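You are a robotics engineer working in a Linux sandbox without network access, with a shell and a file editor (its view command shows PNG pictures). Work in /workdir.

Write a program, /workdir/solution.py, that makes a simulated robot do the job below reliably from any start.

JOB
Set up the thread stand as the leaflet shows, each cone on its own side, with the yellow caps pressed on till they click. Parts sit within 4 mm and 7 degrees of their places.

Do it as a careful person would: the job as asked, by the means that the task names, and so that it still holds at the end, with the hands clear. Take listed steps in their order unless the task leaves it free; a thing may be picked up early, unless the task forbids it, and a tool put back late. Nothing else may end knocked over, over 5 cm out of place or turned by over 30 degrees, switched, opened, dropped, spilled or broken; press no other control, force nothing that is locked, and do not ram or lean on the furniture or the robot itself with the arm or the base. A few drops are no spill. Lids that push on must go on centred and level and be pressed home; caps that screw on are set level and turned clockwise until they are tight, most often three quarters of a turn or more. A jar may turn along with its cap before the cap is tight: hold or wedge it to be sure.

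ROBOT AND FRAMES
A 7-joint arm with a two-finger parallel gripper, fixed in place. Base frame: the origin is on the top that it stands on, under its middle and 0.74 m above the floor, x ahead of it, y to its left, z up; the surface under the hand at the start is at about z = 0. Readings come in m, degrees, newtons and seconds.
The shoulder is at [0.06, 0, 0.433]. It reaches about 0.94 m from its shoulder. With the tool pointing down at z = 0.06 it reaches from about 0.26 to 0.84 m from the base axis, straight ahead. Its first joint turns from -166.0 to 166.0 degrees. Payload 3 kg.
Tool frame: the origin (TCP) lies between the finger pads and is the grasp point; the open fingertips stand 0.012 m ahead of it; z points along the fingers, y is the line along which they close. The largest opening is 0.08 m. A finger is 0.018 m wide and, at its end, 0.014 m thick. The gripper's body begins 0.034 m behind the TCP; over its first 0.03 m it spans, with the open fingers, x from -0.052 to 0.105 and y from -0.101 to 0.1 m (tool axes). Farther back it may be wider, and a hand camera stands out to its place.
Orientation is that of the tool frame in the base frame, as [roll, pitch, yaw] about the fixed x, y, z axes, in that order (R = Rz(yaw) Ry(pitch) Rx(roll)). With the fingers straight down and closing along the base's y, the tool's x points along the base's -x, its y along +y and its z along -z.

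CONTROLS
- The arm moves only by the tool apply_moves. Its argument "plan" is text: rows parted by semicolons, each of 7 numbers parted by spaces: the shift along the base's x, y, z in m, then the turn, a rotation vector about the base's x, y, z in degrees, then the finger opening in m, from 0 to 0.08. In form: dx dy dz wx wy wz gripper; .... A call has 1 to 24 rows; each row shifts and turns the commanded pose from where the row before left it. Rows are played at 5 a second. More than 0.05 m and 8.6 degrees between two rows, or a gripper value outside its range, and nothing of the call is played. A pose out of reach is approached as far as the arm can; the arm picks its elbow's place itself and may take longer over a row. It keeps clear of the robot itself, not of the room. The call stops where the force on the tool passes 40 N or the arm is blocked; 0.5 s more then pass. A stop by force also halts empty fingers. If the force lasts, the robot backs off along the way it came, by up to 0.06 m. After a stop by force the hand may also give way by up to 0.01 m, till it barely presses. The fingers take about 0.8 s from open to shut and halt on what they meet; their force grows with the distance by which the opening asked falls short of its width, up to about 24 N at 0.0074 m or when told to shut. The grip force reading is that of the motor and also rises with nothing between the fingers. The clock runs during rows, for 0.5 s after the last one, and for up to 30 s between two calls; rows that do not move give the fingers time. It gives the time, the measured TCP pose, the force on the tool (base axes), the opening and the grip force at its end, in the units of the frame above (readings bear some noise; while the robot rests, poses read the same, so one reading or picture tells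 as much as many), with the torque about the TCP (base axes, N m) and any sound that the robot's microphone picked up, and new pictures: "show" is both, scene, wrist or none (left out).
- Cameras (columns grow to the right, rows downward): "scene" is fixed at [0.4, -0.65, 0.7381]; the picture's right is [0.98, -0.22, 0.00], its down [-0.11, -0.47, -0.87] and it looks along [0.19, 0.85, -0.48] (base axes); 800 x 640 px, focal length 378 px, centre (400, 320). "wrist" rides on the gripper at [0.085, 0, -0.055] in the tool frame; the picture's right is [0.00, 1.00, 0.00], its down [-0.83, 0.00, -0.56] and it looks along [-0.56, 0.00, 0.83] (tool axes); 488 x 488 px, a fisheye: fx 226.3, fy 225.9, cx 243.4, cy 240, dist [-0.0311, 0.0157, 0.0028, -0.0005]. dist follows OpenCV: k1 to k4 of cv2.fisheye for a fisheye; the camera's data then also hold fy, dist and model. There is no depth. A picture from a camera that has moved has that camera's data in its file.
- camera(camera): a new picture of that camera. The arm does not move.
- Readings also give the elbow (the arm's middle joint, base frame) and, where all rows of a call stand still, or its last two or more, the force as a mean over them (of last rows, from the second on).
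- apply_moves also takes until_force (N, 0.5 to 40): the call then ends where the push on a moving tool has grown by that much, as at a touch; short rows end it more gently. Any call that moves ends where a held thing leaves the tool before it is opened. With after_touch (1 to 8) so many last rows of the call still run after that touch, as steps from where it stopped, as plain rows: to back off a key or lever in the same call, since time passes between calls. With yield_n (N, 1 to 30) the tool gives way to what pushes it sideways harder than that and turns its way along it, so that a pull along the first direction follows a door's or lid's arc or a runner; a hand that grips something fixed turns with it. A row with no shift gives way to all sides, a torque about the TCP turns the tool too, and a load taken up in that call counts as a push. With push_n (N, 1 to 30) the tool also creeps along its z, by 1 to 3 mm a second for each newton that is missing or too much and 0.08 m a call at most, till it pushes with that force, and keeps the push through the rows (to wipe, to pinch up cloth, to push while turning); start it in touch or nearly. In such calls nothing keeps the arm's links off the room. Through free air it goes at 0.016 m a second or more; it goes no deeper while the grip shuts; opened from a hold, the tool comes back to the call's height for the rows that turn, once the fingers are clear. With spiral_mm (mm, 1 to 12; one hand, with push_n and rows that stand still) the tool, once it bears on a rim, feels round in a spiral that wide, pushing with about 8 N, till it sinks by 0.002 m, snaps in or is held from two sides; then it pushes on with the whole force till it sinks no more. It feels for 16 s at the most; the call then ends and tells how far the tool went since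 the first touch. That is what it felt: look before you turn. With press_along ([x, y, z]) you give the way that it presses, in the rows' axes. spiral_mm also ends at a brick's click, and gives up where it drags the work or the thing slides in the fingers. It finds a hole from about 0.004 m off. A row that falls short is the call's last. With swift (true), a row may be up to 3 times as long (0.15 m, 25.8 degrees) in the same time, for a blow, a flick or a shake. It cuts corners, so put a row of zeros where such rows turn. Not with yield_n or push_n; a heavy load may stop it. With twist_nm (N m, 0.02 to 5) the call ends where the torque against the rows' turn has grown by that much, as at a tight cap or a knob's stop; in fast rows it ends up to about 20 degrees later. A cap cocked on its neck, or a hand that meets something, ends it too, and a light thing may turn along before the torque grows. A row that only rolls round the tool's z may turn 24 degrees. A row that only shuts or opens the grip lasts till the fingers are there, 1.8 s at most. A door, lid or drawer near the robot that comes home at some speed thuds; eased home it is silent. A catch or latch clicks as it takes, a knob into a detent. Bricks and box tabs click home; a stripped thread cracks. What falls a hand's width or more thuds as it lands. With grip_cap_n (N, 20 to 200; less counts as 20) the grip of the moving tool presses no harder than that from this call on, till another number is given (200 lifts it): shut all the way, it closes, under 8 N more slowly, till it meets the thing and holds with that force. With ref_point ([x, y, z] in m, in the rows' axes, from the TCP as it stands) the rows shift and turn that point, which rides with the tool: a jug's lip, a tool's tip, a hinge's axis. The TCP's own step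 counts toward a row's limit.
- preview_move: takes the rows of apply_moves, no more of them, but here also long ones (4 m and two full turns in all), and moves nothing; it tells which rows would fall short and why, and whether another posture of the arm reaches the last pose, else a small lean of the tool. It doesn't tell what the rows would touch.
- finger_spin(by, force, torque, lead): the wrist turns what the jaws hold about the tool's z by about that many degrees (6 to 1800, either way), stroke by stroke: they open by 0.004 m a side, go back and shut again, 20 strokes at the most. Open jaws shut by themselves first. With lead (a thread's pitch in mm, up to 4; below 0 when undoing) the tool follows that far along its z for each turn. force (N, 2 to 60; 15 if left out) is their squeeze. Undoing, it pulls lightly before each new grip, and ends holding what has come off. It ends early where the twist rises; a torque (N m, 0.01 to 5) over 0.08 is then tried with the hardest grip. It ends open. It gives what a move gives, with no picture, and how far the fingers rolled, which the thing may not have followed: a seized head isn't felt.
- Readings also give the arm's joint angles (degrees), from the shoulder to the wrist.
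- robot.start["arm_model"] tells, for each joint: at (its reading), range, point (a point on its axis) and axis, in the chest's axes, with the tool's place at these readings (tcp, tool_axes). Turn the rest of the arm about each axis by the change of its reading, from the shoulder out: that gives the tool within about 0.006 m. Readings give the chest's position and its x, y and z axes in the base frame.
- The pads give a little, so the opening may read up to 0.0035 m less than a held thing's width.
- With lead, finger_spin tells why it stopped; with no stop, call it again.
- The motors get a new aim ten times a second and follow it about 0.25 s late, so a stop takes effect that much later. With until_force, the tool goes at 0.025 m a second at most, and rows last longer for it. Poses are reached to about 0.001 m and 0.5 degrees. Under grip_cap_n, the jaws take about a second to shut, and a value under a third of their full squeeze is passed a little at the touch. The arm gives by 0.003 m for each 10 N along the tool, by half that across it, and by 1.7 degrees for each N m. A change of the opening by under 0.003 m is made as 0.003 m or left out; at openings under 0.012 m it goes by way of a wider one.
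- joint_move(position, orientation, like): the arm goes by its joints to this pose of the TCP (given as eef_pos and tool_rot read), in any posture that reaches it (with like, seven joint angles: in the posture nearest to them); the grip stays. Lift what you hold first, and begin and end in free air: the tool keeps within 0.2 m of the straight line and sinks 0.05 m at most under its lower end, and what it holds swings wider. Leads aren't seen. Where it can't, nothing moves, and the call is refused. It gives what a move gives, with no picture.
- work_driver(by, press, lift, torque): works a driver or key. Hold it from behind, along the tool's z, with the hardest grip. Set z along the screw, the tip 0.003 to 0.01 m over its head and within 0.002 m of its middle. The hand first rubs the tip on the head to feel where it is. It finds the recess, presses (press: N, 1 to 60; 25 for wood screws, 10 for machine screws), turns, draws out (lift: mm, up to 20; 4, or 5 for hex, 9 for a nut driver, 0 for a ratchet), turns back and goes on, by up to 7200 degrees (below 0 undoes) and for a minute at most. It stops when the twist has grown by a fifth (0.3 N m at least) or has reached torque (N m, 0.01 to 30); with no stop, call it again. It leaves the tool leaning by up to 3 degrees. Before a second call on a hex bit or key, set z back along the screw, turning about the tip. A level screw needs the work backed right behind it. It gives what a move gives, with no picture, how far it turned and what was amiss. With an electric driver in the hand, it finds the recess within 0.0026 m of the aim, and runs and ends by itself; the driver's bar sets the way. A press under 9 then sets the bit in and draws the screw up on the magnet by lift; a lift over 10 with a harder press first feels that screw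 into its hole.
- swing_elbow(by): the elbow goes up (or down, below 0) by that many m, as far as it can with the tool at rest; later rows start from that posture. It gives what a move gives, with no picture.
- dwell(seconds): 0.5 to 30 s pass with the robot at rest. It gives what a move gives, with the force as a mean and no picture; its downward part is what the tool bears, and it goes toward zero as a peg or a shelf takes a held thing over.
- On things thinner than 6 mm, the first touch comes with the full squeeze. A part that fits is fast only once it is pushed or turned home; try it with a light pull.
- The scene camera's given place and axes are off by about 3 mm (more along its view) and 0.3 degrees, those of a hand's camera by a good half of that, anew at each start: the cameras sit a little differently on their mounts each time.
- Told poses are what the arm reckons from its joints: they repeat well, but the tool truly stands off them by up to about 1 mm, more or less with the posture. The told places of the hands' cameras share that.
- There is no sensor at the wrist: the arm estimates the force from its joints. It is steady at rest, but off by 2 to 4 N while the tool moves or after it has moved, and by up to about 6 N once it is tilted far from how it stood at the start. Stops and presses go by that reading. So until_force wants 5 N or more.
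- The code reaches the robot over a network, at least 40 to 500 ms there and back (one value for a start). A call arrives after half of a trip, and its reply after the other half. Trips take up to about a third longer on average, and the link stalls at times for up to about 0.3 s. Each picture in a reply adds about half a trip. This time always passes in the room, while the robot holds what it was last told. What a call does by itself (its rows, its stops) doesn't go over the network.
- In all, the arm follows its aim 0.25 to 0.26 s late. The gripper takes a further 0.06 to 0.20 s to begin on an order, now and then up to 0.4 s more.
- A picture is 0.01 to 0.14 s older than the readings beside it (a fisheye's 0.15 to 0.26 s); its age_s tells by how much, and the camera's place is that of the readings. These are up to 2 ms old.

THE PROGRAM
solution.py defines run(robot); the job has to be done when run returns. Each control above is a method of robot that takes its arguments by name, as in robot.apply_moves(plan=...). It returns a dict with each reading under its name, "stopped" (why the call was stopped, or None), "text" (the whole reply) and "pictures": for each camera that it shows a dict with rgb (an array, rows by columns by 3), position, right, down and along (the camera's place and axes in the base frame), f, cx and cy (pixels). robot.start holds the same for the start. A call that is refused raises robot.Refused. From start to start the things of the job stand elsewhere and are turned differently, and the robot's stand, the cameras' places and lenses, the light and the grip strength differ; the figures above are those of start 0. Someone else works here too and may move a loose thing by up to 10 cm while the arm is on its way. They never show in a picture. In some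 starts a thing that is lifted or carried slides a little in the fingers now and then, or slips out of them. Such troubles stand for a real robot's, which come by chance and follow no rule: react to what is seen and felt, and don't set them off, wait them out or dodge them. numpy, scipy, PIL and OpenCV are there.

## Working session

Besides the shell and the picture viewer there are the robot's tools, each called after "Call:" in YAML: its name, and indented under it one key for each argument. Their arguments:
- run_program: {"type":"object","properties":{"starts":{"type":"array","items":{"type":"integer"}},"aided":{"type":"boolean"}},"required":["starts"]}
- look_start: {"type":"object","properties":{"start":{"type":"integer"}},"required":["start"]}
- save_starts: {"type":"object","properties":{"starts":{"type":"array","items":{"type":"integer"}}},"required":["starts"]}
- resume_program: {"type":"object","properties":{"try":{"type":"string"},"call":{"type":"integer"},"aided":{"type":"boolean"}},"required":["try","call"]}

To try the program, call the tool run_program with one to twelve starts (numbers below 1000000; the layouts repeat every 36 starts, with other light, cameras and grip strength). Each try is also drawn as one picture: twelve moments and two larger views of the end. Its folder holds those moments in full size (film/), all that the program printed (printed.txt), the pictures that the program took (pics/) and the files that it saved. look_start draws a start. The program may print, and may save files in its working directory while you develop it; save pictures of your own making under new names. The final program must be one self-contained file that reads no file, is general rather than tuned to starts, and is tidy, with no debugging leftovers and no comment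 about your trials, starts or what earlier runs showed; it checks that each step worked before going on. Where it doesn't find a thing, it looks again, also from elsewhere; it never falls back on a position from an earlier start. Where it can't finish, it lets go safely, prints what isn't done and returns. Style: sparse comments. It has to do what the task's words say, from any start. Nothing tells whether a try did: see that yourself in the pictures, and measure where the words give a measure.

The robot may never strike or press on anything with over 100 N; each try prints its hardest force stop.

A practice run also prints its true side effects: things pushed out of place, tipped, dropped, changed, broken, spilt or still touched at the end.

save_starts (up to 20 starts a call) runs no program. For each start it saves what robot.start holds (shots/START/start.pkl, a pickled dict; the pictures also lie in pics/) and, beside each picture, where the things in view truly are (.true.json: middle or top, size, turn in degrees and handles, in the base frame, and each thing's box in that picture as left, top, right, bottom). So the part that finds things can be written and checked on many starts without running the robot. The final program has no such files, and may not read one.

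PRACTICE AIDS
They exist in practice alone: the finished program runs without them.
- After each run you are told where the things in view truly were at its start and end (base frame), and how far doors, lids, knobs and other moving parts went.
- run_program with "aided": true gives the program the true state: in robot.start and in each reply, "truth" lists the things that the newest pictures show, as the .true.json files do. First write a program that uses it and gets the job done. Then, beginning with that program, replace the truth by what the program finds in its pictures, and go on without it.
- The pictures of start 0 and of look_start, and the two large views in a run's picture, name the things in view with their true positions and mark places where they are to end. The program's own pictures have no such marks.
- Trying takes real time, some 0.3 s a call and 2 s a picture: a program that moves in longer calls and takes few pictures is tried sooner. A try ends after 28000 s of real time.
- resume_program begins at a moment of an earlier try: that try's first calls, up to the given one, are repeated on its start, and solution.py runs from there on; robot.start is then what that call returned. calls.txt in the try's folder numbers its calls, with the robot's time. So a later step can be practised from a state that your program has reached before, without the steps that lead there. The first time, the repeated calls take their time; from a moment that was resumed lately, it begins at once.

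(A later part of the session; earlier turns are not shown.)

```bash
cd /workdir; cat src/f_plan.py; cat tmp/g4.py
```

```text
# ---------------------------------------------------------------- planning

class Hold:
    """A way to grip a part, in mm in its own frame: the point between the pads, the width there,
    the hand's yaws and range of tilts that suit it, and the height that the fingertips must stay above.
    A makeshift hold only serves to move the part to a better place."""

    def __init__(self, point, width, cost=0, yaws=range(0, 360, 15), tilts=(0, 180), above=-np.inf, makeshift=False):
        self.point, self.width, self.above = MM * np.array(point), MM * width, MM * above
        self.cost, self.yaws, self.tilts, self.makeshift = cost, np.array(yaws), tilts, makeshift


def makeshifts(heights, width, **options):
    return [Hold((0, 0, z), width, 3, makeshift=True, **options) for z in heights]


class Fitting:
    """How a part is fitted, in mm: its seat's height over the table, how far above the seat it meets the socket
    or rod that takes it, and from how far above that the camera sees both."""

    def __init__(self, seat, depth, hover, *holds):
        self.seat, self.depth, self.hover, self.holds = MM * seat, MM * depth, MM * hover, holds


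SQUARE = (0, 90, 180, 270)
CONE_FITTING = Fitting(38, 97, 65, Hold((0, 0, 66), 42), Hold((0, 0, 16), 50, 4), *makeshifts((2,), 52))
FITTINGS = {
    "spindle": Fitting(10, 18, 45, Hold((0, 0, 100), 12), Hold((0, 0, 72), 12, 1.5), *makeshifts((4, 25, 50, 111), 12)),
    "holder": Fitting(28, 107, 65, Hold((0, 0, 20), 24, above=12), Hold((0, 0, 5), 56, 3)),
    "red cone": CONE_FITTING,
    "blue cone": CONE_FITTING,
    "cap": Fitting(123, 12, 35, Hold((0, 0, 10), 26, tilts=(0, 45)), *makeshifts((-6, 10, 23), 26)),
    "mast": Fitting(10, 26, 45, Hold((0, 0, 146), 12, 0, SQUARE), Hold((0, 0, 105), 12, 1.5, SQUARE),
                    *makeshifts((4, 25, 50, 78, 125), 12, yaws=SQUARE), *makeshifts((168,), 8, yaws=SQUARE)),
    "guide": Fitting(165, 18, 35, Hold((0, -2, 10), 24, 0, (0, 180), (0, 0)),
                     Hold((0, 0, 10), 20, 1, SQUARE, above=7.5),
                     Hold((0, -3, 6), 26, 0, (0, 180), (120, 180), makeshift=True)),
}
END_HOLDS = {"spindle": (Hold((0, 0, 119), 8, above=117), Hold((0, 0, -2), 12)),
             "mast": (Hold((0, 0, 166), 8, 0, SQUARE, above=162), Hold((0, 0, -2), 12, 0, SQUARE))}
SITES = {"left": ROUND_SOCKETS[0], "right": ROUND_SOCKETS[1], "back": SQUARE_SOCKET}
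APPROACH = 0.11
DRAGS = (0.03, 0.06, 0.1)
CELL, MAP = 0.004, 100
FINGERTIPS = np.array([0, 0, 0.012])
SPARE_OPENINGS = ((0.024, 0), (0.011, 3), (0.006, 6))

Grasp = namedtuple("Grasp", "cost posture part hold tilt opening number", defaults=[None] * 6)
Placing = namedtuple("Placing", "cost posture pose", defaults=[None] * 2)
Press = namedtuple("Press", "cost posture p stroke", defaults=[None] * 3)


def seat_on(foot, kind, site):
    seat = Thing(kind, MM * SITES[site] * [1, 1, 0] + FITTINGS[kind].seat * UP, np.eye(3)).out_of(foot.p, foot.R)
    seat.base, seat.pivot = foot, 0.022 - FITTINGS[kind].seat
    return seat


def grasp_poses(scene, part, hold, tilt, opening):
    """Tool poses that grip the part with that tilt against its axis, and how far the floor lifts them off it."""
    tips = box_corners(hand_boxes(opening)[6::2] * [0.9, 1, 1]).T
    local = tool_axes(hold.yaws, tilt)
    along = np.maximum(hold.above - hold.point[2] - (local[:, 2] @ tips).min(1), 0)
    p, R = part.at(hold.point + along[:, None] * UP), part.R @ local
    floor = scene.support(part.at(hold.point))[1]
    rise = np.maximum(floor + 0.0015 - p[:, 2] - (R[:, 2] @ tips).min(1), 0)
    return p + rise[:, None] * UP, R, rise


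def centred(load, hold):
    """A part's pose in the tool frame once the pads have squared and centred it."""
    axis = load.R[:, 2]
    R = turn(np.cross(axis, unit(axis * [1, 0, 1]))) @ load.R
    if load.shape.symmetry:
        R = R @ rot(2, wrap(heading(R[1]), 90))
    return Thing(load.kind, load.at(hold.point) * [1, 0, 1] - R @ hold.point, R)


def shortfall(load):
    """How far above its seat a part has to be let go, as the rod through it would meet the palm."""
    if load.kind in RODS:
        return 0.0
    lengths = span(0, FITTINGS[load.kind].depth, 0.001)
    tips, margin = load.at(lengths[:, None] * UP)[:, None], [0.007, 0.007, 0.004]
    hits = ((tips > HAND_BOXES[:, 0] - margin) & (tips < HAND_BOXES[:, 1] + margin)).all(2).any(1)
    return lengths[-1] - lengths[hits].min(initial=lengths[-1])


def plan_fit(load, width, seat, points, near):
    """The cheapest way to bring a part that is held like this down to its seat."""
    fitting, short = FITTINGS[load.kind], shortfall(load)
    turns = seat.R @ rot(2, np.arange(0, 360, load.shape.symmetry or 15))
    R = turns @ load.R.T
    p = seat.p + short * UP - R @ load.p
    boxes = hand_boxes(min(width + 0.018, 0.08))
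    strokes = np.tile((fitting.depth - short + fitting.hover) * UP, (len(p), 1))
    cost, postures = rate_strokes(p, R, strokes, hand_clearance(p, R, boxes, points) + 0.003, boxes, points, near)
    cost[1:] += 1.5 * bool(load.shape.symmetry)
    return Placing(cost.min(), postures[cost.argmin()], Thing(load.kind, seat.p, turns[cost.argmin()]))


def plan_rest(load, width, spots, points, near):
    """The cheapest way to set a held part down on one of the spots, as near a steady pose as the hand allows."""
    if not len(spots):
        return Placing(np.inf)
    boxes = hand_boxes(min(width + 0.018, 0.08))
    options = grid(np.arange(len(spots)), np.arange(0, 360, 30))
    places, raised = spots[options[:, 0]], points[points[:, 2] > 0.005]
    upright = np.degrees(np.arctan2(load.R[0, 2], -load.R[2, 2]))
    steady = np.array([0, 90, -90] if load.kind in RODS else [0])
    for off, lean in sorted((abs(steady - lean).min(), lean) for lean in range(-144, 145, 6)):
        R = tool_axes(options[:, 1], upright + lean)
        lowest = min((load.at(load.shape.corners) @ R[0, 2]).min(), (box_corners(boxes[6:]) @ R[0, 2]).min() - 0.001)
        if abs(wrap(upright + lean)) > 92 or (box_corners(boxes[:6]) @ R[0, 2]).min() < lowest + 0.006:
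            continue
        p = places - (R @ load.middle) * [1, 1, 0] - lowest * UP
        gap = np.minimum(hand_clearance(p, R, boxes[:6], points), hand_clearance(p, R, boxes[6:], raised, -np.inf))
        gap = np.minimum(gap, hand_clearance(p + R @ load.p, R @ load.R, load.shape.box[None], raised, -np.inf))
        cost, postures = rate_strokes(p, R, np.tile(0.07 * UP, (len(p), 1)), gap - 0.004, boxes, points, near)
        cost += options[:, 0] / 5
        if np.isfinite(cost.min()):
            best = cost.argmin()
            askew = off / 6 + 3 * (off > 50) + 10 * (off > 115)
            return Placing(cost[best] + askew, postures[best], load.out_of(p[best], R[best]))
    return Placing(np.inf)


def plan_pick(scene, part, holds, for_fitting, sequel, near, failed):
    """The cheapest grasp of a part, unlike the tool orientations that have failed; sequel rates what follows it."""
    points = scene.points(part, part.base if part.base and part.base.kind in RODS else None)
    own = part.at(part.shape.points)
    options = [(hold.cost + extra + (abs(tilt) + abs(part.lean - abs(tilt))) / 40,
                hold, tilt, min(hold.width + spare, 0.08))
               for hold in holds for tilt in span(-180, 180, 15) for spare, extra in SPARE_OPENINGS
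               if hold.tilts[0] <= abs(tilt) <= hold.tilts[1]
               and not (for_fitting and (hold.makeshift or abs(tilt) > 90))]
    best, rated = Grasp(np.inf), 0
    for least, hold, tilt, opening in sorted(options, key=lambda option: option[0]):
        if best.cost < least + 1 or rated > (200 if for_fitting else 16):
            break
        p, R, rise = grasp_poses(scene, part, hold, tilt, opening)
        numbers = np.nonzero((rise < 0.011) & (R[:, 2, 2] < -0.42))[0]
        if not len(numbers):
            continue
        p, R, boxes = p[numbers], R[numbers], hand_boxes(opening)
        raised = points[points[:, 2] > scene.support(part.at(hold.point))[1] + 0.001]
        jaws = np.concatenate([boxes[6:], [boxes[6] * [1, 0, 1] + [[0, -opening / 2, 0], [0, opening / 2, 0]]]])
        gap = np.minimum(hand_clearance(p, R, boxes[:6], points), hand_clearance(p, R, jaws, raised, -np.inf) + 0.001)
        gap = np.minimum(gap, hand_clearance(p, R, boxes[:6], own) + 0.012)
        gap[hand_clearance(p, R, boxes, own, -np.inf) < 0.0005] = 0
        cost, postures = rate_strokes(p, R, APPROACH * way_out(R), gap, boxes, points, near)
        cost += least + (np.degrees(np.arccos(-R[:, 2, 2].clip(-1, 1))) - abs(part.lean - abs(tilt))) / 40
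        cost += sum(3 * (norm(turn_between(other, R)) < 0.4) for other in failed)
        for i in np.argsort(cost)[:2 if part.kind == "guide" else 1]:
            if cost[i] < best.cost:
                rated += 1
                total = cost[i] + sequel(part, part.within(p[i], R[i]), hold.width) / 2
                if total < best.cost:
                    best = Grasp(total, postures[i], part, hold, tilt, opening, numbers[i])
    return best


def plan_press(spots, stroke, points, near):
    """The cheapest way to set the shut fingertips on one of the spots and move them by the stroke."""
    options = grid(np.arange(len(spots)), np.arange(0, 360, 15), (-40, -20, 0, 20, 40))
    R, boxes = tool_axes(options[:, 1], options[:, 2]), hand_boxes(0)
    p = spots[options[:, 0]] - R @ FINGERTIPS + 0.009 * np.sin(np.radians(abs(options[:, 2:]))) * UP
    gap = np.minimum(*(hand_clearance(p + part * stroke, R, boxes[:6], points) for part in (0, 1)))
    gap = np.minimum(gap, hand_clearance(p, R, boxes[6:], points) + 0.003)
    cost, postures = rate_strokes(p, R, np.tile(0.06 * UP, (len(p), 1)), gap, boxes, points, near)
    cost += rate_strokes(p, R, np.tile(stroke * [1, 1, 0], (len(p), 1)), gap, boxes, points, near)[0] / 2
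    cost += abs(options[:, 2]) / 10 + options[:, 0]
    return Press(cost.min(), postures[cost.argmin()], p[cost.argmin()], stroke)


def sliding_room(scene, part):
    """A map, centred on a part, of the places to which it can be slid."""
    def shadow(corners):
        cells = np.round((corners - part.middle)[:, 1::-1] / CELL).astype(np.int32) + MAP
        return cv2.fillConvexPoly(np.zeros((2 * MAP + 1, 2 * MAP + 1), np.uint8), cv2.convexHull(cells), 1)

    own, lowest = part.at(part.shape.corners), part.lowest
    solids = [t.at(solid.corners) for t in scene.others(part) for solid in t.shape.solids]
    walls = np.max([shadow(c) for c in solids if c[:, 2].max() > lowest + 0.003 and c[:, 2].min() < own[:, 2].max()], 0)
    free = 1 - cv2.dilate(walls, shadow(own)[MAP - 25:MAP + 26, MAP - 25:MAP + 26])
    reach = norm((np.indices(free.shape).transpose(1, 2, 0) - MAP) * CELL + (part.middle - SHOULDER)[:2])
    free[abs(reach - 0.54) > max(abs(reach[MAP, MAP] - 0.54), 0.26)] = 0
    labels = cv2.connectedComponents(cv2.circle(free, (MAP, MAP), 4, 1, -1), connectivity=4)[1]
    return labels == labels[MAP, MAP]


def way_to_open(scene, part, points, tried):
    """For each cell of that map, how far it is to an untried place where the hand has room to grip the part."""
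    free = sliding_room(scene, part)
    cells = np.argwhere(free[::3, ::3]) * 3
    shifts = np.pad(cells - MAP, ((0, 0), (0, 1))) * CELL
    places, way = part.middle + shifts, np.full(free.shape, np.inf)
    new = scene.on_table(places, [*FLOORS, "leaflet"]) & (norm(places[:, None] - tried).min(1) > 0.04)
    if not new.any():
        return way
    cells, shifts = cells[new], shifts[new]
    spots = part.at(np.outer((0.1, 0.5, 0.9) if part.kind in RODS else 0.5, part.shape.height * UP))
    spots[:, 2] = np.maximum(spots[:, 2], part.lowest + 0.014)
    yaws = heading(part.R[:, 2]) + np.arange(0, 360, 180 if 45 < part.lean < 135 else 45)
    boxes = hand_boxes(FITTINGS[part.kind].holds[0].width + 0.012)
    raised = points[points[:, 2] > part.lowest + 0.002]
    gap = np.max([hand_clearance(spot + shifts, np.tile(R, (len(shifts), 1, 1)), boxes, raised, -np.inf)
                  for spot in spots for R in tool_axes(yaws, 0)], 0)
    way[tuple(cells[gap > min(0.01 * len(tried), gap.max() - 0.002)].T)] = 0
    for steps in range(1, 2 * MAP):
        reached = cv2.dilate((way < steps).astype(np.uint8), cv2.getStructuringElement(cv2.MORPH_ELLIPSE, (5, 5)))
        way[(reached > 0) & free & np.isinf(way)] = steps
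    return way * 2 * CELL


def plan_drag(scene, part, near, tried):
    """A way to press on top of a part and draw it towards the open."""
    points = scene.points(part)
    way = way_to_open(scene, part, points, tried)
    strokes = np.concatenate([rot(2, np.arange(0, 360, 10)) @ EX * length for length in DRAGS])
    cells = np.round(span(0, 1, 0.04)[:, None, None] * strokes[:, :2] / CELL).astype(int) + MAP
    along = way[cells[..., 0], cells[..., 1]]
    left = np.where(np.isfinite(along).all(0) & (along[-1] < way[MAP, MAP]), along[-1], np.inf)
    tops = part.at(np.outer((0.5, 0.2, 0.8), part.shape.height * UP)) + UP
    tops[:, 2] -= [part.trace(top, -UP[None])[0][0] for top in tops]
    for i in np.argsort(left + norm(strokes) / 4)[:min(np.isfinite(left).sum(), 12)]:
        press = plan_press(tops[np.isfinite(tops[:, 2])], strokes[i], points, near)
        if np.isfinite(press.cost):
            return press
    return Press(np.inf)
# rods lying between the foot and the leaflet
exec(open('/workdir/tmp/g1.py').read().split("if __name__")[0])
RUNS+=[(42,200),(42,203),(40,91),(42,202),(42,205)]
def case():
    while True:
        run=RUNS[rng.integers(len(RUNS))]; step=int(rng.choice([0,1,8])); r=scene_at(run,step)
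        if not r: continue
        sc,m=r; kind=m['load'][0]; leaf=sc.all('leaflet')[0]; foot=sc.all('foot')[0]; fx=((foot.p-leaf.p)@leaf.R)[0]
        if kind not in RODS: continue
        for _ in range(50):
            place=leaf.at([fx+rng.uniform(-.15,.15),-0.1 if rng.uniform()<.15 else rng.uniform(-.21,-.1),0]); near=((place-leaf.p)@leaf.R)[1]>-.101
            part=sc.resting(kind,place,leaf.R@rot(2,90+(0 if near else rng.uniform(-90,90))+180*rng.integers(2))@rot(0,90)@rot(2,rng.uniform(0,360)*(kind=='spindle')))
            pts=part.at(part.shape.points)
            if any(sc.support(p)[1] for p in pts) or ((pts-leaf.p)@leaf.R)[:,1].max()>-0.093: continue
            sc.add(part); return run,step,sc,part
for i in range(N):
    run,step,sc,part=case(); leaf=sc.all('leaflet')[0]; foot=sc.all('foot')[0]; loc=lambda:np.round((part.middle-leaf.p)@leaf.R*1000).astype(int)[:2]
    q=np.array([heading(foot.p-SHOULDER),0,0,140,0,40,-45.]); t0=time.time(); d=lambda:round(wrap(heading(part.R[:,2])-heading(leaf.R[:,0]),180))
    out=[f"{sys.argv[1]}/{i} {run[1]} {part.kind}",loc(),d()]
    if graspable(sc,part,q): print(*out,'DIRECT',flush=True); continue
    end='LIMIT'; tried=[]
    for n in range(9):
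        tried.append(part.middle); press=plan_drag(sc,part,q,np.array(tried))
        if np.isinf(press.cost): end='STUCK'; break
        if getattr(press,'twist',0): T=rot(2,press.twist); c=press.p*[1,1,0]; part.p=c+T@(part.p-c); part.R=T@part.R; out.append(f'tw{d()}')
        part.p=part.p+press.stroke; out.append(loc())
        if graspable(sc,part,q): end='FREED'; break
    print(*out,end,'%.0fs'%(time.time()-t0),flush=True)
```

```bash
cd /workdir; cat src/g_job.py
```

```text
# ---------------------------------------------------------------- the job

LEAFLET_STEPS = [("spindle", "left"), ("spindle", "right"), ("holder", "left"), ("holder", "right"),
                 ("red cone", "left"), ("blue cone", "right"), ("cap", "left"), ("cap", "right"),
                 ("mast", "back"), ("guide", "back")]
SWEEPS = (((-60, -20, 20, 60), 0.5), ((-80, -40, 0, 40, 80), 0.42), ((-70, -35, 0, 35, 70), 0.6))
SLIDE_ON = ("holder", "red cone", "blue cone")
TOUCH, GIVE = 8, 0.0012
TIP_LIMIT = 0.0093
# Offsets at which a part is tried on a rim, along and across the camera's line of sight.
PECKS = sorted(0.0026 * grid(range(-5, 6), range(-2, 3)) @ [[1, 0], [0.5, 0.866]],
               key=lambda v: norm(v * [1, 1.5]))[:19]


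class Job:
    def __init__(self, robot):
        self.arm, self.scene = Arm(robot), Scene()
        self.mount = Mount(robot.start["pictures"]["wrist"], self.arm.p, self.arm.R)
        self.stacks = {site: [] for site in SITES}
        self.balance, self.load, self.hold = np.full(3, 100.0), None, None
        self.match, self.tries, self.dragged_from, self.failed_grasps = 0.0, 0, [], []

    @property
    def foot(self):
        return self.scene.all("foot")[0]

    def is_done(self, kind, site):
        return any(part.kind == kind for part in self.stacks[site])

    def carry(self, load):
        self.load, self.scene.held = load, load and load.kind

    # ------------------------------------------------------------ looking

    def look(self):
        picture = self.arm.picture()
        view = View(picture, self.arm.p, self.arm.R, self.arm.width, self.mount, self.balance)
        view.carried = [self.load.out_of(self.arm.p, self.arm.R)] if self.load else []
        self.balance = self.balance * view.balance[1] / self.balance[1]
        dev.view(self, view, picture)  # dev
        return view

    def travel(self, goal):
        for _ in range(3):
            path = route(self.arm.q, goal, self.arm.width, self.load, self.scene.points())
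            dev.log("travel" if path else "NO ROUTE", path and len(path), np.round(self.arm.q), np.round(goal))  # dev
            dev.sabotage(self, path)  # dev
            if path:
                for start, end in zip([self.arm.q] + path, path):
                    self.arm.swing(start, end)
                return
            self.make_room()
        raise Trouble("there is no free way for the arm")

    def make_room(self):
        """Move the hand straight towards the open space over the table."""
        arm, out = self.arm, (self.arm.p - SHOULDER) * [1, 1, 0]
        pull = unit(out) * np.clip(0.48 - norm(out), -0.1, 0.1)
        rise = np.clip(0.4 - arm.p[2], 0, 0.1) * UP
        for shift in (rise + pull, rise + pull / 3, rise / 3 + pull, rise / 3):
            p = arm.p + span(0, 1, 0.1)[:, None] * shift
            gaps = carrying_clearance(p, np.tile(arm.R, (len(p), 1, 1)), arm.width, self.load, self.scene.points())
            if gaps.min() > min(gaps[0] - 0.002, 0.015):
                arm.shift(shift, until_force=15)
                return

    def look_at(self, point, distance, side=None):
        """Pictures of a point from a free place, towards that heading from it if one is given: one, or none."""
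        sides = np.arange(0, 360, 30) if side is None else side + span(-30, 30, 15)
        options = grid(sides, (0, 50, -50, 180), (-15, 0, 20, 40), (1, 1.25, 1.6))
        back = rot(2, options[:, 0]) @ rot(1, 22) @ UP
        R = tool_axes(options[:, 0] + 180 + options[:, 1], options[:, 2])
        askew = norm(back + R @ rot(1, -20) @ UP)
        cost = 8 * askew ** 2 + abs(options[:, 2]) / 25 + 3 * (options[:, 3] - 1)
        cost += 0 if side is None else abs(options[:, 0] - side) / 30
        p, R, cost = (v[askew < 0.45] for v in (point - R @ CAMERA + back * distance * options[:, 3:], R, cost))
        points = self.scene.points()
        q, strain = best_postures(p, R, points, self.arm.q)
        cost += np.where(carrying_clearance(p, R, 0.08, self.load, points) > 0.04, strain, np.inf)
        if np.isinf(cost.min()):
            return []
        self.travel(q[cost.argmin()])
        return [self.look()]

    def circle(self, point, distance):
        """Pictures of a point from three sides."""
        first = heading(self.arm.R[:, 0])
        way = 120 if self.arm.q[6] < -45 else -120
        return [view for side in (first, first - way, first + way) for view in self.look_at(point, distance, side)]

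    def overview(self, bearings, radius):
        """Pictures of the table from high above."""
        views = []
        for bearing in sorted(bearings, reverse=bool(self.arm.q[0] > 0)):
            p = SHOULDER * [1, 1, 0] + rot(2, bearing) @ [radius, 0, 0.48]
            self.travel(best_postures(p[None], tool_axes(bearing, 0)[None], STAND, self.arm.q)[0][0])
            views.append(self.look())
        return views

    def survey(self):
        """Find all things; returns the views that it took."""
        self.arm.slide(np.r_[self.arm.p[:2], max(self.arm.p[2], 0.45)])
        views = []
        for bearings, radius in SWEEPS:
            sweep_views = self.overview(bearings, radius)
            self.balance = usual_green(sweep_views)
            for view in sweep_views:
                view.rebalance(self.balance)
            self.scene.discover(sweep_views)
            views += sweep_views
            if "leaflet" in self.scene.missing():
                continue
            for floor in [t for t in self.scene.things if t.kind in FLOORS]:
                close = self.look_at(floor.p + 0.03 * UP, 0.3)
                self.scene.recheck(close, floor.p)
                if self.scene.follow(floor, close) is False:
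                    self.scene.lose(floor)
                self.scene.discover(close)
                views += close
            if not self.scene.missing():
                break
        if {"leaflet", "foot"} & set(self.scene.missing()):
            raise Trouble("can't find the " + ", ".join(self.scene.missing()))
        return views

    def calibrate(self, views):
        """Find how the camera sits on its mount, with more pictures of the foot from all round."""
        bearing = heading(self.foot.p - SHOULDER)
        for side, distance in ((0, 0.2), (-90, 0.16), (180, 0.24), (90, 0.2)):
            close = self.look_at(self.foot.p, distance, bearing + side)
            self.scene.relocate(self.foot, close)
            views += close
        sightings = []
        for thing in self.scene.things:
            if thing.kind not in ("leaflet", "spindle", "mast", "guide"):
                seen = [v for v in views if self.scene.shows(thing, v)]
                sightings += [(thing, seen)] if len(seen) > 1 else []
        if sightings:
            calibrate(self.mount, sightings, self.scene.things)
        for rod in self.scene.things:
            if rod.pivot is not None and rod.base is not None:
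                upright = min(in_sleeves(rod.kind, rod.base), key=lambda other: norm(other.p - rod.p))
                self.scene.move(rod, upright)
        for thing, seen in sightings:  # dev
            dev.found("calibrated", thing, agreement(thing, seen, self.scene.things)[0], len(seen))  # dev
        dev.log("mount", np.round(self.mount.error * np.r_[[1000] * 3, [57.3] * 3], 2))  # dev

    def verify(self, found):
        """Look closely at things that have just been found, as they may lie otherwise or be something else."""
        for thing in found:
            place = thing.middle
            views = self.circle(place, 0.18)
            if views and thing in self.scene.things:
                self.scene.lose(thing)
                self.scene.recheck(views, place)
                for cap in self.scene.discover(views, place, 0.15):
                    if cap.kind == "cap" and 45 < cap.lean < 135:
                        along = self.look_at(cap.middle + 0.09 * cap.R[:, 2], 0.16, heading(cap.R[:, 2]))
                        self.scene.move(cap, hole_down(cap, views + along))

    def search(self, kind, site):
        """Bring the scene up to date round the hand, and search the table if a part of that kind is missing."""
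        place = self.arm.p * [1, 1, 0]
        views = self.circle(place, 0.32)
        self.scene.recheck(views, place)
        if kind in self.scene.missing() and norm(place - seat_on(self.foot, kind, site).p * [1, 1, 0]) < 0.12:
            if self.on_site(kind, site, views) and self.secure(kind, site, False):
                return
        before = [t.middle for t in self.scene.ghosts]
        found = self.scene.discover(views, place, 0.3)
        self.verify([t for t in found if not t.big and all(norm(t.middle - p) > 0.004 for p in before)])
        for bearings, radius in SWEEPS[1:]:
            if kind in self.scene.missing():
                self.verify([t for t in self.scene.discover(self.overview(bearings, radius), place) if not t.big])

    def watch_load(self):
        """Look again, and find how the part lies in the fingers."""
        view = self.look()
        if self.arm.width < self.hold.width / 2:
            raise Trouble(f"the {self.load.kind} slipped out")
        self.load, self.match = pose_in_hand(self.load, view, self.scene.things, self.match)
        dev.log("load", np.round(self.load.p * 1000, 1), np.round(self.load.R[:, 2], 3), self.arm.width)  # dev
        return view

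    def watch_stand(self, view):
        planned = self.foot.copy()
        seen = [self.scene.follow(t, [view]) for t in [self.foot] + [t for t in self.scene.things if t.fitted]]
        there, gone = seen.count(True), seen.count(False)
        if (seen[0] is False and there < 2) or gone > there + 1 or has_moved(planned, self.foot):
            raise Trouble("the foot isn't where it was")

    # ------------------------------------------------------------ taking a part

    def fitting_plan(self, load, width, site, *without):
        points = self.scene.points(*without, *self.stacks[site][:1])
        return plan_fit(load, width, seat_on(self.foot, load.kind, site), points, self.arm.q)

    def choose(self, kind, site):
        """A grasp from which the part can be fitted, or else set down elsewhere. Parts by the foot go first."""
        loose = [t for t in self.scene.all(kind) if not t.fitted]
        if not loose:
            raise Trouble(f"no {kind} is in sight")

        def fit_cost(part, load, width):
            return self.fitting_plan(load, width, site, part).cost

        def rest_cost(part, load, width):
            return plan_rest(load, width, self.scene.free_spots(part), self.scene.points(part), self.arm.q).cost

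        in_the_way = [t for t in loose if norm((t.middle - self.foot.p)[:2]) < 0.13]
        for parts in filter(None, (in_the_way, loose)):
            for sequel in (fit_cost, rest_cost):
                grasps = [plan_pick(self.scene, t, FITTINGS[kind].holds, sequel is fit_cost, sequel, self.arm.q,
                                    self.failed_grasps) for t in parts]
                grasp = min(grasps, key=lambda g: g.cost)
                if np.isfinite(grasp.cost):
                    return grasp
        self.drag(loose[0])
        raise Trouble(f"the {kind} had to be drawn out")

    def touch(self, press):
        """Come down on a spot with the shut fingertips."""
        self.arm.grip(0)
        self.travel(press.posture)
        self.arm.slide(press.p + 0.012 * UP, until_force=TOUCH)
        self.arm.slide(press.p - 0.006 * UP, step=0.001, until_force=TOUCH)

    def drag(self, part):
        press = plan_drag(self.scene, part, self.arm.q, np.array(self.dragged_from + [part.middle]))
        if np.isinf(press.cost):
            raise Trouble(f"the {part.kind} can't be reached where it is")
        self.dragged_from.append(part.middle)
        dev.log("drag", part.kind, round(press.cost, 1), np.round(press.p, 3), np.round(press.stroke, 3))  # dev
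        self.touch(press)
        dev.log("touched", np.round((self.arm.p - press.p) * 1000, 1), self.arm.force)  # dev
        self.arm.slide(self.arm.p - 0.002 * UP)
        self.arm.shift(press.stroke, step=0.004, until_force=25)
        dev.log("dragged", np.round((self.arm.p - press.p) * 1000, 1), self.arm.force)  # dev
        self.arm.shift(0.06 * UP)
        part.p = part.p + press.stroke
        self.scene.lose(part)

    def reach(self, grasp, wary):
        """Put the open fingers round a part, checking that it is where it was; if wary, its neighbours too."""
        arm, scene, part, hold = self.arm, self.scene, grasp.part, grasp.hold
        dev.log("pick", part.kind, "cost", round(grasp.cost, 2), "tilt", grasp.tilt, "hold", hold.point * 1000, grasp.opening, "lean", round(part.lean))  # dev
        planned, views = part.copy(), []
        arm.grip(0.08)
        self.travel(grasp.posture)
        for distance in (0.045, 0):
            views.append(self.look())
            if scene.follow(part, views[-1:], 0.2) is False:
                scene.lose(part)
            if part not in scene.things or has_moved(planned, part):
                raise Trouble(f"the {part.kind} isn't where it was")
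            for other in scene.loose_near(part.middle, 0.15) if distance else []:
                if other is not part and scene.follow(other, views, 0.55) is False and wary:
                    raise Trouble(f"the {other.kind} isn't where it was")
            scene.move(part, scene.refined(part, views, 2.5)[1])
            dev.found("aim", part, 0)  # dev
            p, R, _ = (v[grasp.number] for v in grasp_poses(scene, part, hold, grasp.tilt, grasp.opening))
            arm.opening = grasp.opening
            goal = p + distance * way_out(R)
            if not arm.slide(goal, R, until_force=TOUCH) and norm(arm.p - goal) > 0.003:
                self.failed_grasps.append(R)
                raise Trouble(f"the hand met something on its way to the {part.kind}")

    def feel_end(self, rod):
        """Tell a fallen rod's tip from its foot by the width of one end; tells whether an end can be reached."""
        arm = self.arm
        grasp = plan_pick(self.scene, rod, END_HOLDS[rod.kind], False, lambda *_: 0, arm.q, self.failed_grasps)
        if np.isinf(grasp.cost):
            return False
        self.reach(grasp, False)
        arm.grip(0)
        width = arm.width
        dev.log("end", width, "expected", grasp.hold.width)  # dev
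        arm.grip(grasp.opening)
        arm.shift(APPROACH * way_out(arm.R), until_force=15)
        if not 0.004 < width < 0.0135:
            self.scene.lose(rod)
            raise Trouble(f"the {rod.kind}'s end isn't where it seemed")
        if (width > TIP_LIMIT) != (grasp.hold.width > TIP_LIMIT):
            self.scene.move(rod, rod.turned_over())
        return True

    def pick(self, kind, site, wary):
        """Take up a part of that kind."""
        grasp, right_way_up = self.choose(kind, site), True
        if kind in RODS and grasp.part.pivot is None:
            right_way_up = self.feel_end(grasp.part)
            grasp = self.choose(kind, site)
        arm, scene, part, hold = self.arm, self.scene, grasp.part, grasp.hold
        self.reach(grasp, wary)
        score, pose = scene.refined(part, [self.look()], 3)
        dev.found("between", pose, score)  # dev
        load = (pose if score > credible(part.kind) else part).within(arm.p, arm.R)
        arm.grip(0)
        dev.log("gripped", arm.width, "in tool", np.round(load.p * 1000, 1))  # dev
        if not -0.005 < arm.width - hold.width < 0.0015:
            self.failed_grasps.append(arm.R)
            raise Trouble(f"the fingers didn't close on the {part.kind} alone")
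        scene.things.remove(part)
        self.carry(centred(load, hold))
        self.hold, self.match = hold, score
        self.tries = 2 if right_way_up and not hold.makeshift else 0
        threaded = part.base.top[2] - part.p[2] if part.base and part.base.kind in RODS else 0
        if not arm.shift((threaded + 0.06) * UP, step=0.01):
            raise Trouble(f"the {part.kind} didn't come along")

    # ------------------------------------------------------------ placing a part

    def bring(self, point, R, step=0.03):
        """Move the held part to a pose, as far as it goes without touching."""
        tool = R @ self.load.R.T
        arrived = self.arm.slide(point - tool @ self.load.p, tool, step, until_force=TOUCH)
        if self.arm.slipped:
            raise Trouble(f"the {self.load.kind} slipped out")
        return arrived

    def let_go(self):
        self.arm.relax()
        self.arm.grip(self.arm.width + 0.018)
        self.carry(None)
        self.arm.shift(0.03 * way_out(self.arm.R), step=0.015, until_force=15)
        self.arm.shift(0.06 * UP)
        self.arm.grip(0.08)

    def set_down(self):
        """Put the held part on a free spot."""
        placing = plan_rest(self.load, self.hold.width, self.scene.free_spots(), self.scene.points(), self.arm.q)
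        if np.isinf(placing.cost):
            raise Trouble(f"there is no room to put the {self.load.kind} down")
        dev.log("set down", round(placing.cost, 1), np.round(placing.pose.p, 3), round(placing.pose.lean))  # dev
        self.travel(placing.posture)
        self.bring(placing.pose.p + 0.015 * UP, placing.pose.R)
        self.bring(placing.pose.p - 0.003 * UP, placing.pose.R, 0.002)
        self.let_go()

    def mouth(self, kind, site):
        """Where the part's underside meets the socket or the rod's tip. A cone shows best where its spindle is."""
        stack = self.stacks[site]
        if not stack:
            return seat_on(self.foot, kind, site).at(FITTINGS[kind].depth * UP)
        guide = stack[-1] if kind == "cap" else stack[0]
        return guide.at((stack[0].top - guide.p)[2] * UP)

    def gauge(self, site, R):
        """Find how far a rod has slid in the fingers by setting its end on the socket's rim."""
        rim = self.mouth(self.load.kind, site) + 0.009 * (R @ self.load.R.T)[:, 1]
        self.bring(rim + 0.03 * UP, R)
        for _ in range(3):
            if self.bring(rim - 0.015 * UP, R, 0.002):
                self.arm.shift(0.045 * UP)
                raise Trouble("the socket's rim can't be felt")
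            slide = (self.load.out_of(self.arm.p, self.arm.R).p - rim)[2] + GIVE
            dev.log("gauge", round(slide * 1000, 1), self.arm.force)  # dev
            self.load.p -= slide * self.load.R[:, 2]
            self.arm.shift(0.012 * UP)
            if abs(slide) < 0.003:
                break

    def put(self, site):
        """Fit the held part and let it go; tells whether it was felt or heard to go home."""
        kind = self.load.kind
        self.watch_load()
        placing = self.fitting_plan(self.load, self.hold.width, site)
        dev.log("put", kind, site, "cost", round(placing.cost, 2))  # dev
        if np.isinf(placing.cost) or not self.tries:
            self.set_down()
            raise Trouble(f"the {kind} needs another grip")
        turned = self.foot.R.T @ placing.pose.R
        self.travel(placing.posture)
        self.watch_stand(self.watch_load())
        try:
            if kind in RODS:
                self.gauge(site, self.foot.R @ turned)
            self.bring(self.mouth(kind, site) + 0.012 * UP, self.foot.R @ turned)
            view = self.watch_load()
            for thing in self.stacks[site] or [self.foot]:
                self.scene.follow(thing, [view])
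            home = self.insert(site, self.foot.R @ turned)
        except Trouble:
            self.tries -= 1
            raise
        self.let_go()
        return home

    def insert(self, site, R):
        """Lower the part into its place, trying nearby spots where it meets a rim."""
        arm, kind = self.arm, self.load.kind
        depth, short = FITTINGS[kind].depth, shortfall(self.load)
        seat, mouth = seat_on(self.foot, kind, site).p, self.mouth(kind, site)
        across = (R @ self.load.R.T)[:, 1]
        pecks = np.array(PECKS) @ [np.cross(across, UP), across]

        def height():
            return self.load.out_of(arm.p, arm.R).p[2] - seat[2]

        def lower(to, offset, step=0.03):
            self.bring(seat + offset + (mouth - seat) * [1, 1, 0] * np.clip(to / depth, 0, 1) + to * UP, R, step)

        def rise(by):
            arm.shift(by * UP)

        def give_up(why):
            rise(depth + 0.03 - height())
            raise Trouble(f"the {kind} {why}")

        rim = depth
        for offset in list(pecks) + [pecks[0]]:
            lower(rim + 0.004, offset)
            lower(rim - 0.008, offset, 0.002)
            dev.log("peck", np.round(offset * 1000, 1), round(height() * 1000, 1), "of", round(depth * 1000), arm.force)  # dev
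            if height() < rim - 0.0045:
                break
            rim = max(depth, height()) if height() < depth + 0.02 else rim
            rise(rim + 0.004 - height() if height() < rim + 0.002 else 0.003)
        else:
            give_up("won't go on")
        if kind == "cap":
            return self.push_till_click()
        for nudge_by in pecks[:7] * 0.4:
            lower(short or (-0.012 if kind in RODS else -0.004), offset + nudge_by, 0.005)
            dev.log("down", round(height() * 1000, 1), "short", round(short * 1000), arm.force)  # dev
            if height() < short + 0.004 or kind in RODS:
                return height() < short + 0.004
            rise(0.003)
            lower(height(), offset)
        if height() > short + 0.02:
            give_up("is stuck")
        return False

    def push_till_click(self):
        clicks = self.arm.clicks
        for force in (26, 33):
            if self.arm.clicks == clicks:
                self.arm.shift(-0.016 * UP, step=0.001, until_force=force)
                dev.log("pressed", np.round(self.arm.p[2] * 1000, 1), self.arm.force, self.arm.clicks)  # dev
                self.arm.relax()
        return self.arm.clicks > clicks

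    # ------------------------------------------------------------ checking a part

    def on_site(self, kind, site, views):
        """The part as the views show it on its site, at whatever height, or None."""
        part, others = seat_on(self.foot, kind, site), self.scene.things
        if kind not in RODS:
            part.p[:2] += (self.mouth(kind, site) - part.p)[:2] * (part.p[2] / (part.p[2] + FITTINGS[kind].depth))
            heights = span(0, FITTINGS[kind].depth, 0.001)
            part.p += heights[(sweep(part, views, others, heights[:, None] * UP, 0.001) - heights).argmax()] * UP
        fit(part, views, others, spread(1, 1, 2, 1.5, 1.5, 3 * bool(part.shape.symmetry)), pivot=part.middle)
        score = agreement(part, views, others)[0]
        dev.found("on site", part, score, round((part.p[2] - FITTINGS[kind].seat) * 1000, 1))  # dev
        return part if score > credible(kind) else None

    def press_home(self, part, site):
        """Push a part down with the shut fingertips; tells whether it is home."""
        arm, seat = self.arm, seat_on(self.foot, part.kind, site)
        press = plan_press(part.top[None], seat.top - part.top, self.scene.points(*self.stacks[site]), arm.q)
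        if np.isinf(press.cost):
            raise Trouble(f"the {part.kind} can't be reached to press it")
        self.scene.ghosts.append(part)
        self.touch(press)
        self.scene.ghosts.remove(part)
        if part.kind == "cap":
            home = self.push_till_click()
        else:
            arm.slide(press.p + (press.stroke[2] - 0.005) * UP, step=0.001, until_force=12)
            home = arm.p[2] < press.p[2] + press.stroke[2] + 0.0035
        dev.log("press home", home, round((arm.p[2] - press.p[2] - press.stroke[2]) * 1000, 1))  # dev
        arm.shift(0.07 * UP)
        arm.grip(0.08)
        return home

    def secure(self, kind, site, home):
        """Check that the part is on its site, and press it home if need be; tells whether it is fitted."""
        seat = seat_on(self.foot, kind, site)
        part = self.on_site(kind, site, [self.look()])
        if part is None or not home or part.p[2] > seat.p[2] + 0.004:
            views = self.circle(seat.middle, 0.2)
            self.scene.follow(self.foot, views)
            part = self.on_site(kind, site, views)
        if part is None:
            return False
        if kind in SLIDE_ON and part.p[2] > seat.p[2] + 0.005:
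            part.base, part.pivot = self.stacks[site][0], None
            self.scene.add(part)
            return False
        if kind not in SLIDE_ON and not home:
            home = self.press_home(part, site)
            part = self.on_site(kind, site, [self.look()])
            if part is None or not home and (kind != "cap" or part.p[2] > seat.p[2] + 0.003):
                return False
        seat = seat_on(self.foot, kind, site)
        seat.fitted = True
        self.scene.add(seat)
        self.stacks[site].append(seat)
        return True

    # ------------------------------------------------------------ the whole

    def back_off(self):
        self.arm.shift(np.zeros(3))
        if self.load and self.arm.width > self.hold.width / 2:
            self.arm.shift(0.02 * UP, until_force=15)
        elif self.arm.p[2] < 0.22:
            self.let_go()
        else:
            self.carry(None)
            self.arm.grip(0.08)

    def free_hand(self):
        """Put down whatever is held, if need be right below the hand."""
        self.back_off()
        if self.load:
            try:
                self.set_down()
            except Trouble:
                self.arm.shift(-self.arm.p[2] * UP, until_force=TOUCH)
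                self.let_go()

    def step(self, kind, site):
        self.dragged_from, self.failed_grasps = [], []
        for attempt in range(14):
            try:
                if attempt:
                    self.back_off()
                    self.search(kind, site)
                    if self.is_done(kind, site):
                        return True
                if not self.load:
                    self.pick(kind, site, attempt == 0)
                if self.secure(kind, site, self.put(site)):
                    return True
                raise Trouble(f"the {kind} isn't in its place")
            except Trouble as trouble:
                print(f"{kind}, {site}: {trouble}")
                dev.log("TROUBLE", trouble, np.round(self.arm.p, 3))  # dev
        self.free_hand()
        return False

    def review(self):
        """Look the stand over; parts that aren't on it any more are to be fitted again."""
        views = self.circle(self.foot.p + 0.08 * UP, 0.26)
        self.scene.relocate(self.foot, views)
        for stack in self.stacks.values():
            while stack and self.scene.follow(stack[-1], views) is False:
                self.scene.things.remove(stack.pop())

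    def work(self):
        self.calibrate(self.survey())
        for _ in range(2):
            blocked = set()
            for kind, site in LEAFLET_STEPS:
                if not (self.is_done(kind, site) or site in blocked or self.step(kind, site)):
                    blocked.add(site)
            self.review()
            if all(self.is_done(*step) for step in LEAFLET_STEPS):
                break


def has_moved(before, now):
    return norm(now.middle - before.middle) > 0.01 or norm(turn_between(before.R, now.R)) > 0.15


def run(robot):
    dev.begin(robot)  # dev
    job = Job(robot)
    dev.restore(job)  # dev
    try:
        job.work()
    except Trouble as trouble:
        print(f"Stopped: {trouble}")
        job.free_hand()
    left = [f"{kind} ({site})" for kind, site in LEAFLET_STEPS if not job.is_done(kind, site)]
    print("Not fitted: " + ", ".join(left) if left else "The thread stand is set up.")
    dev.end(job)  # dev
```

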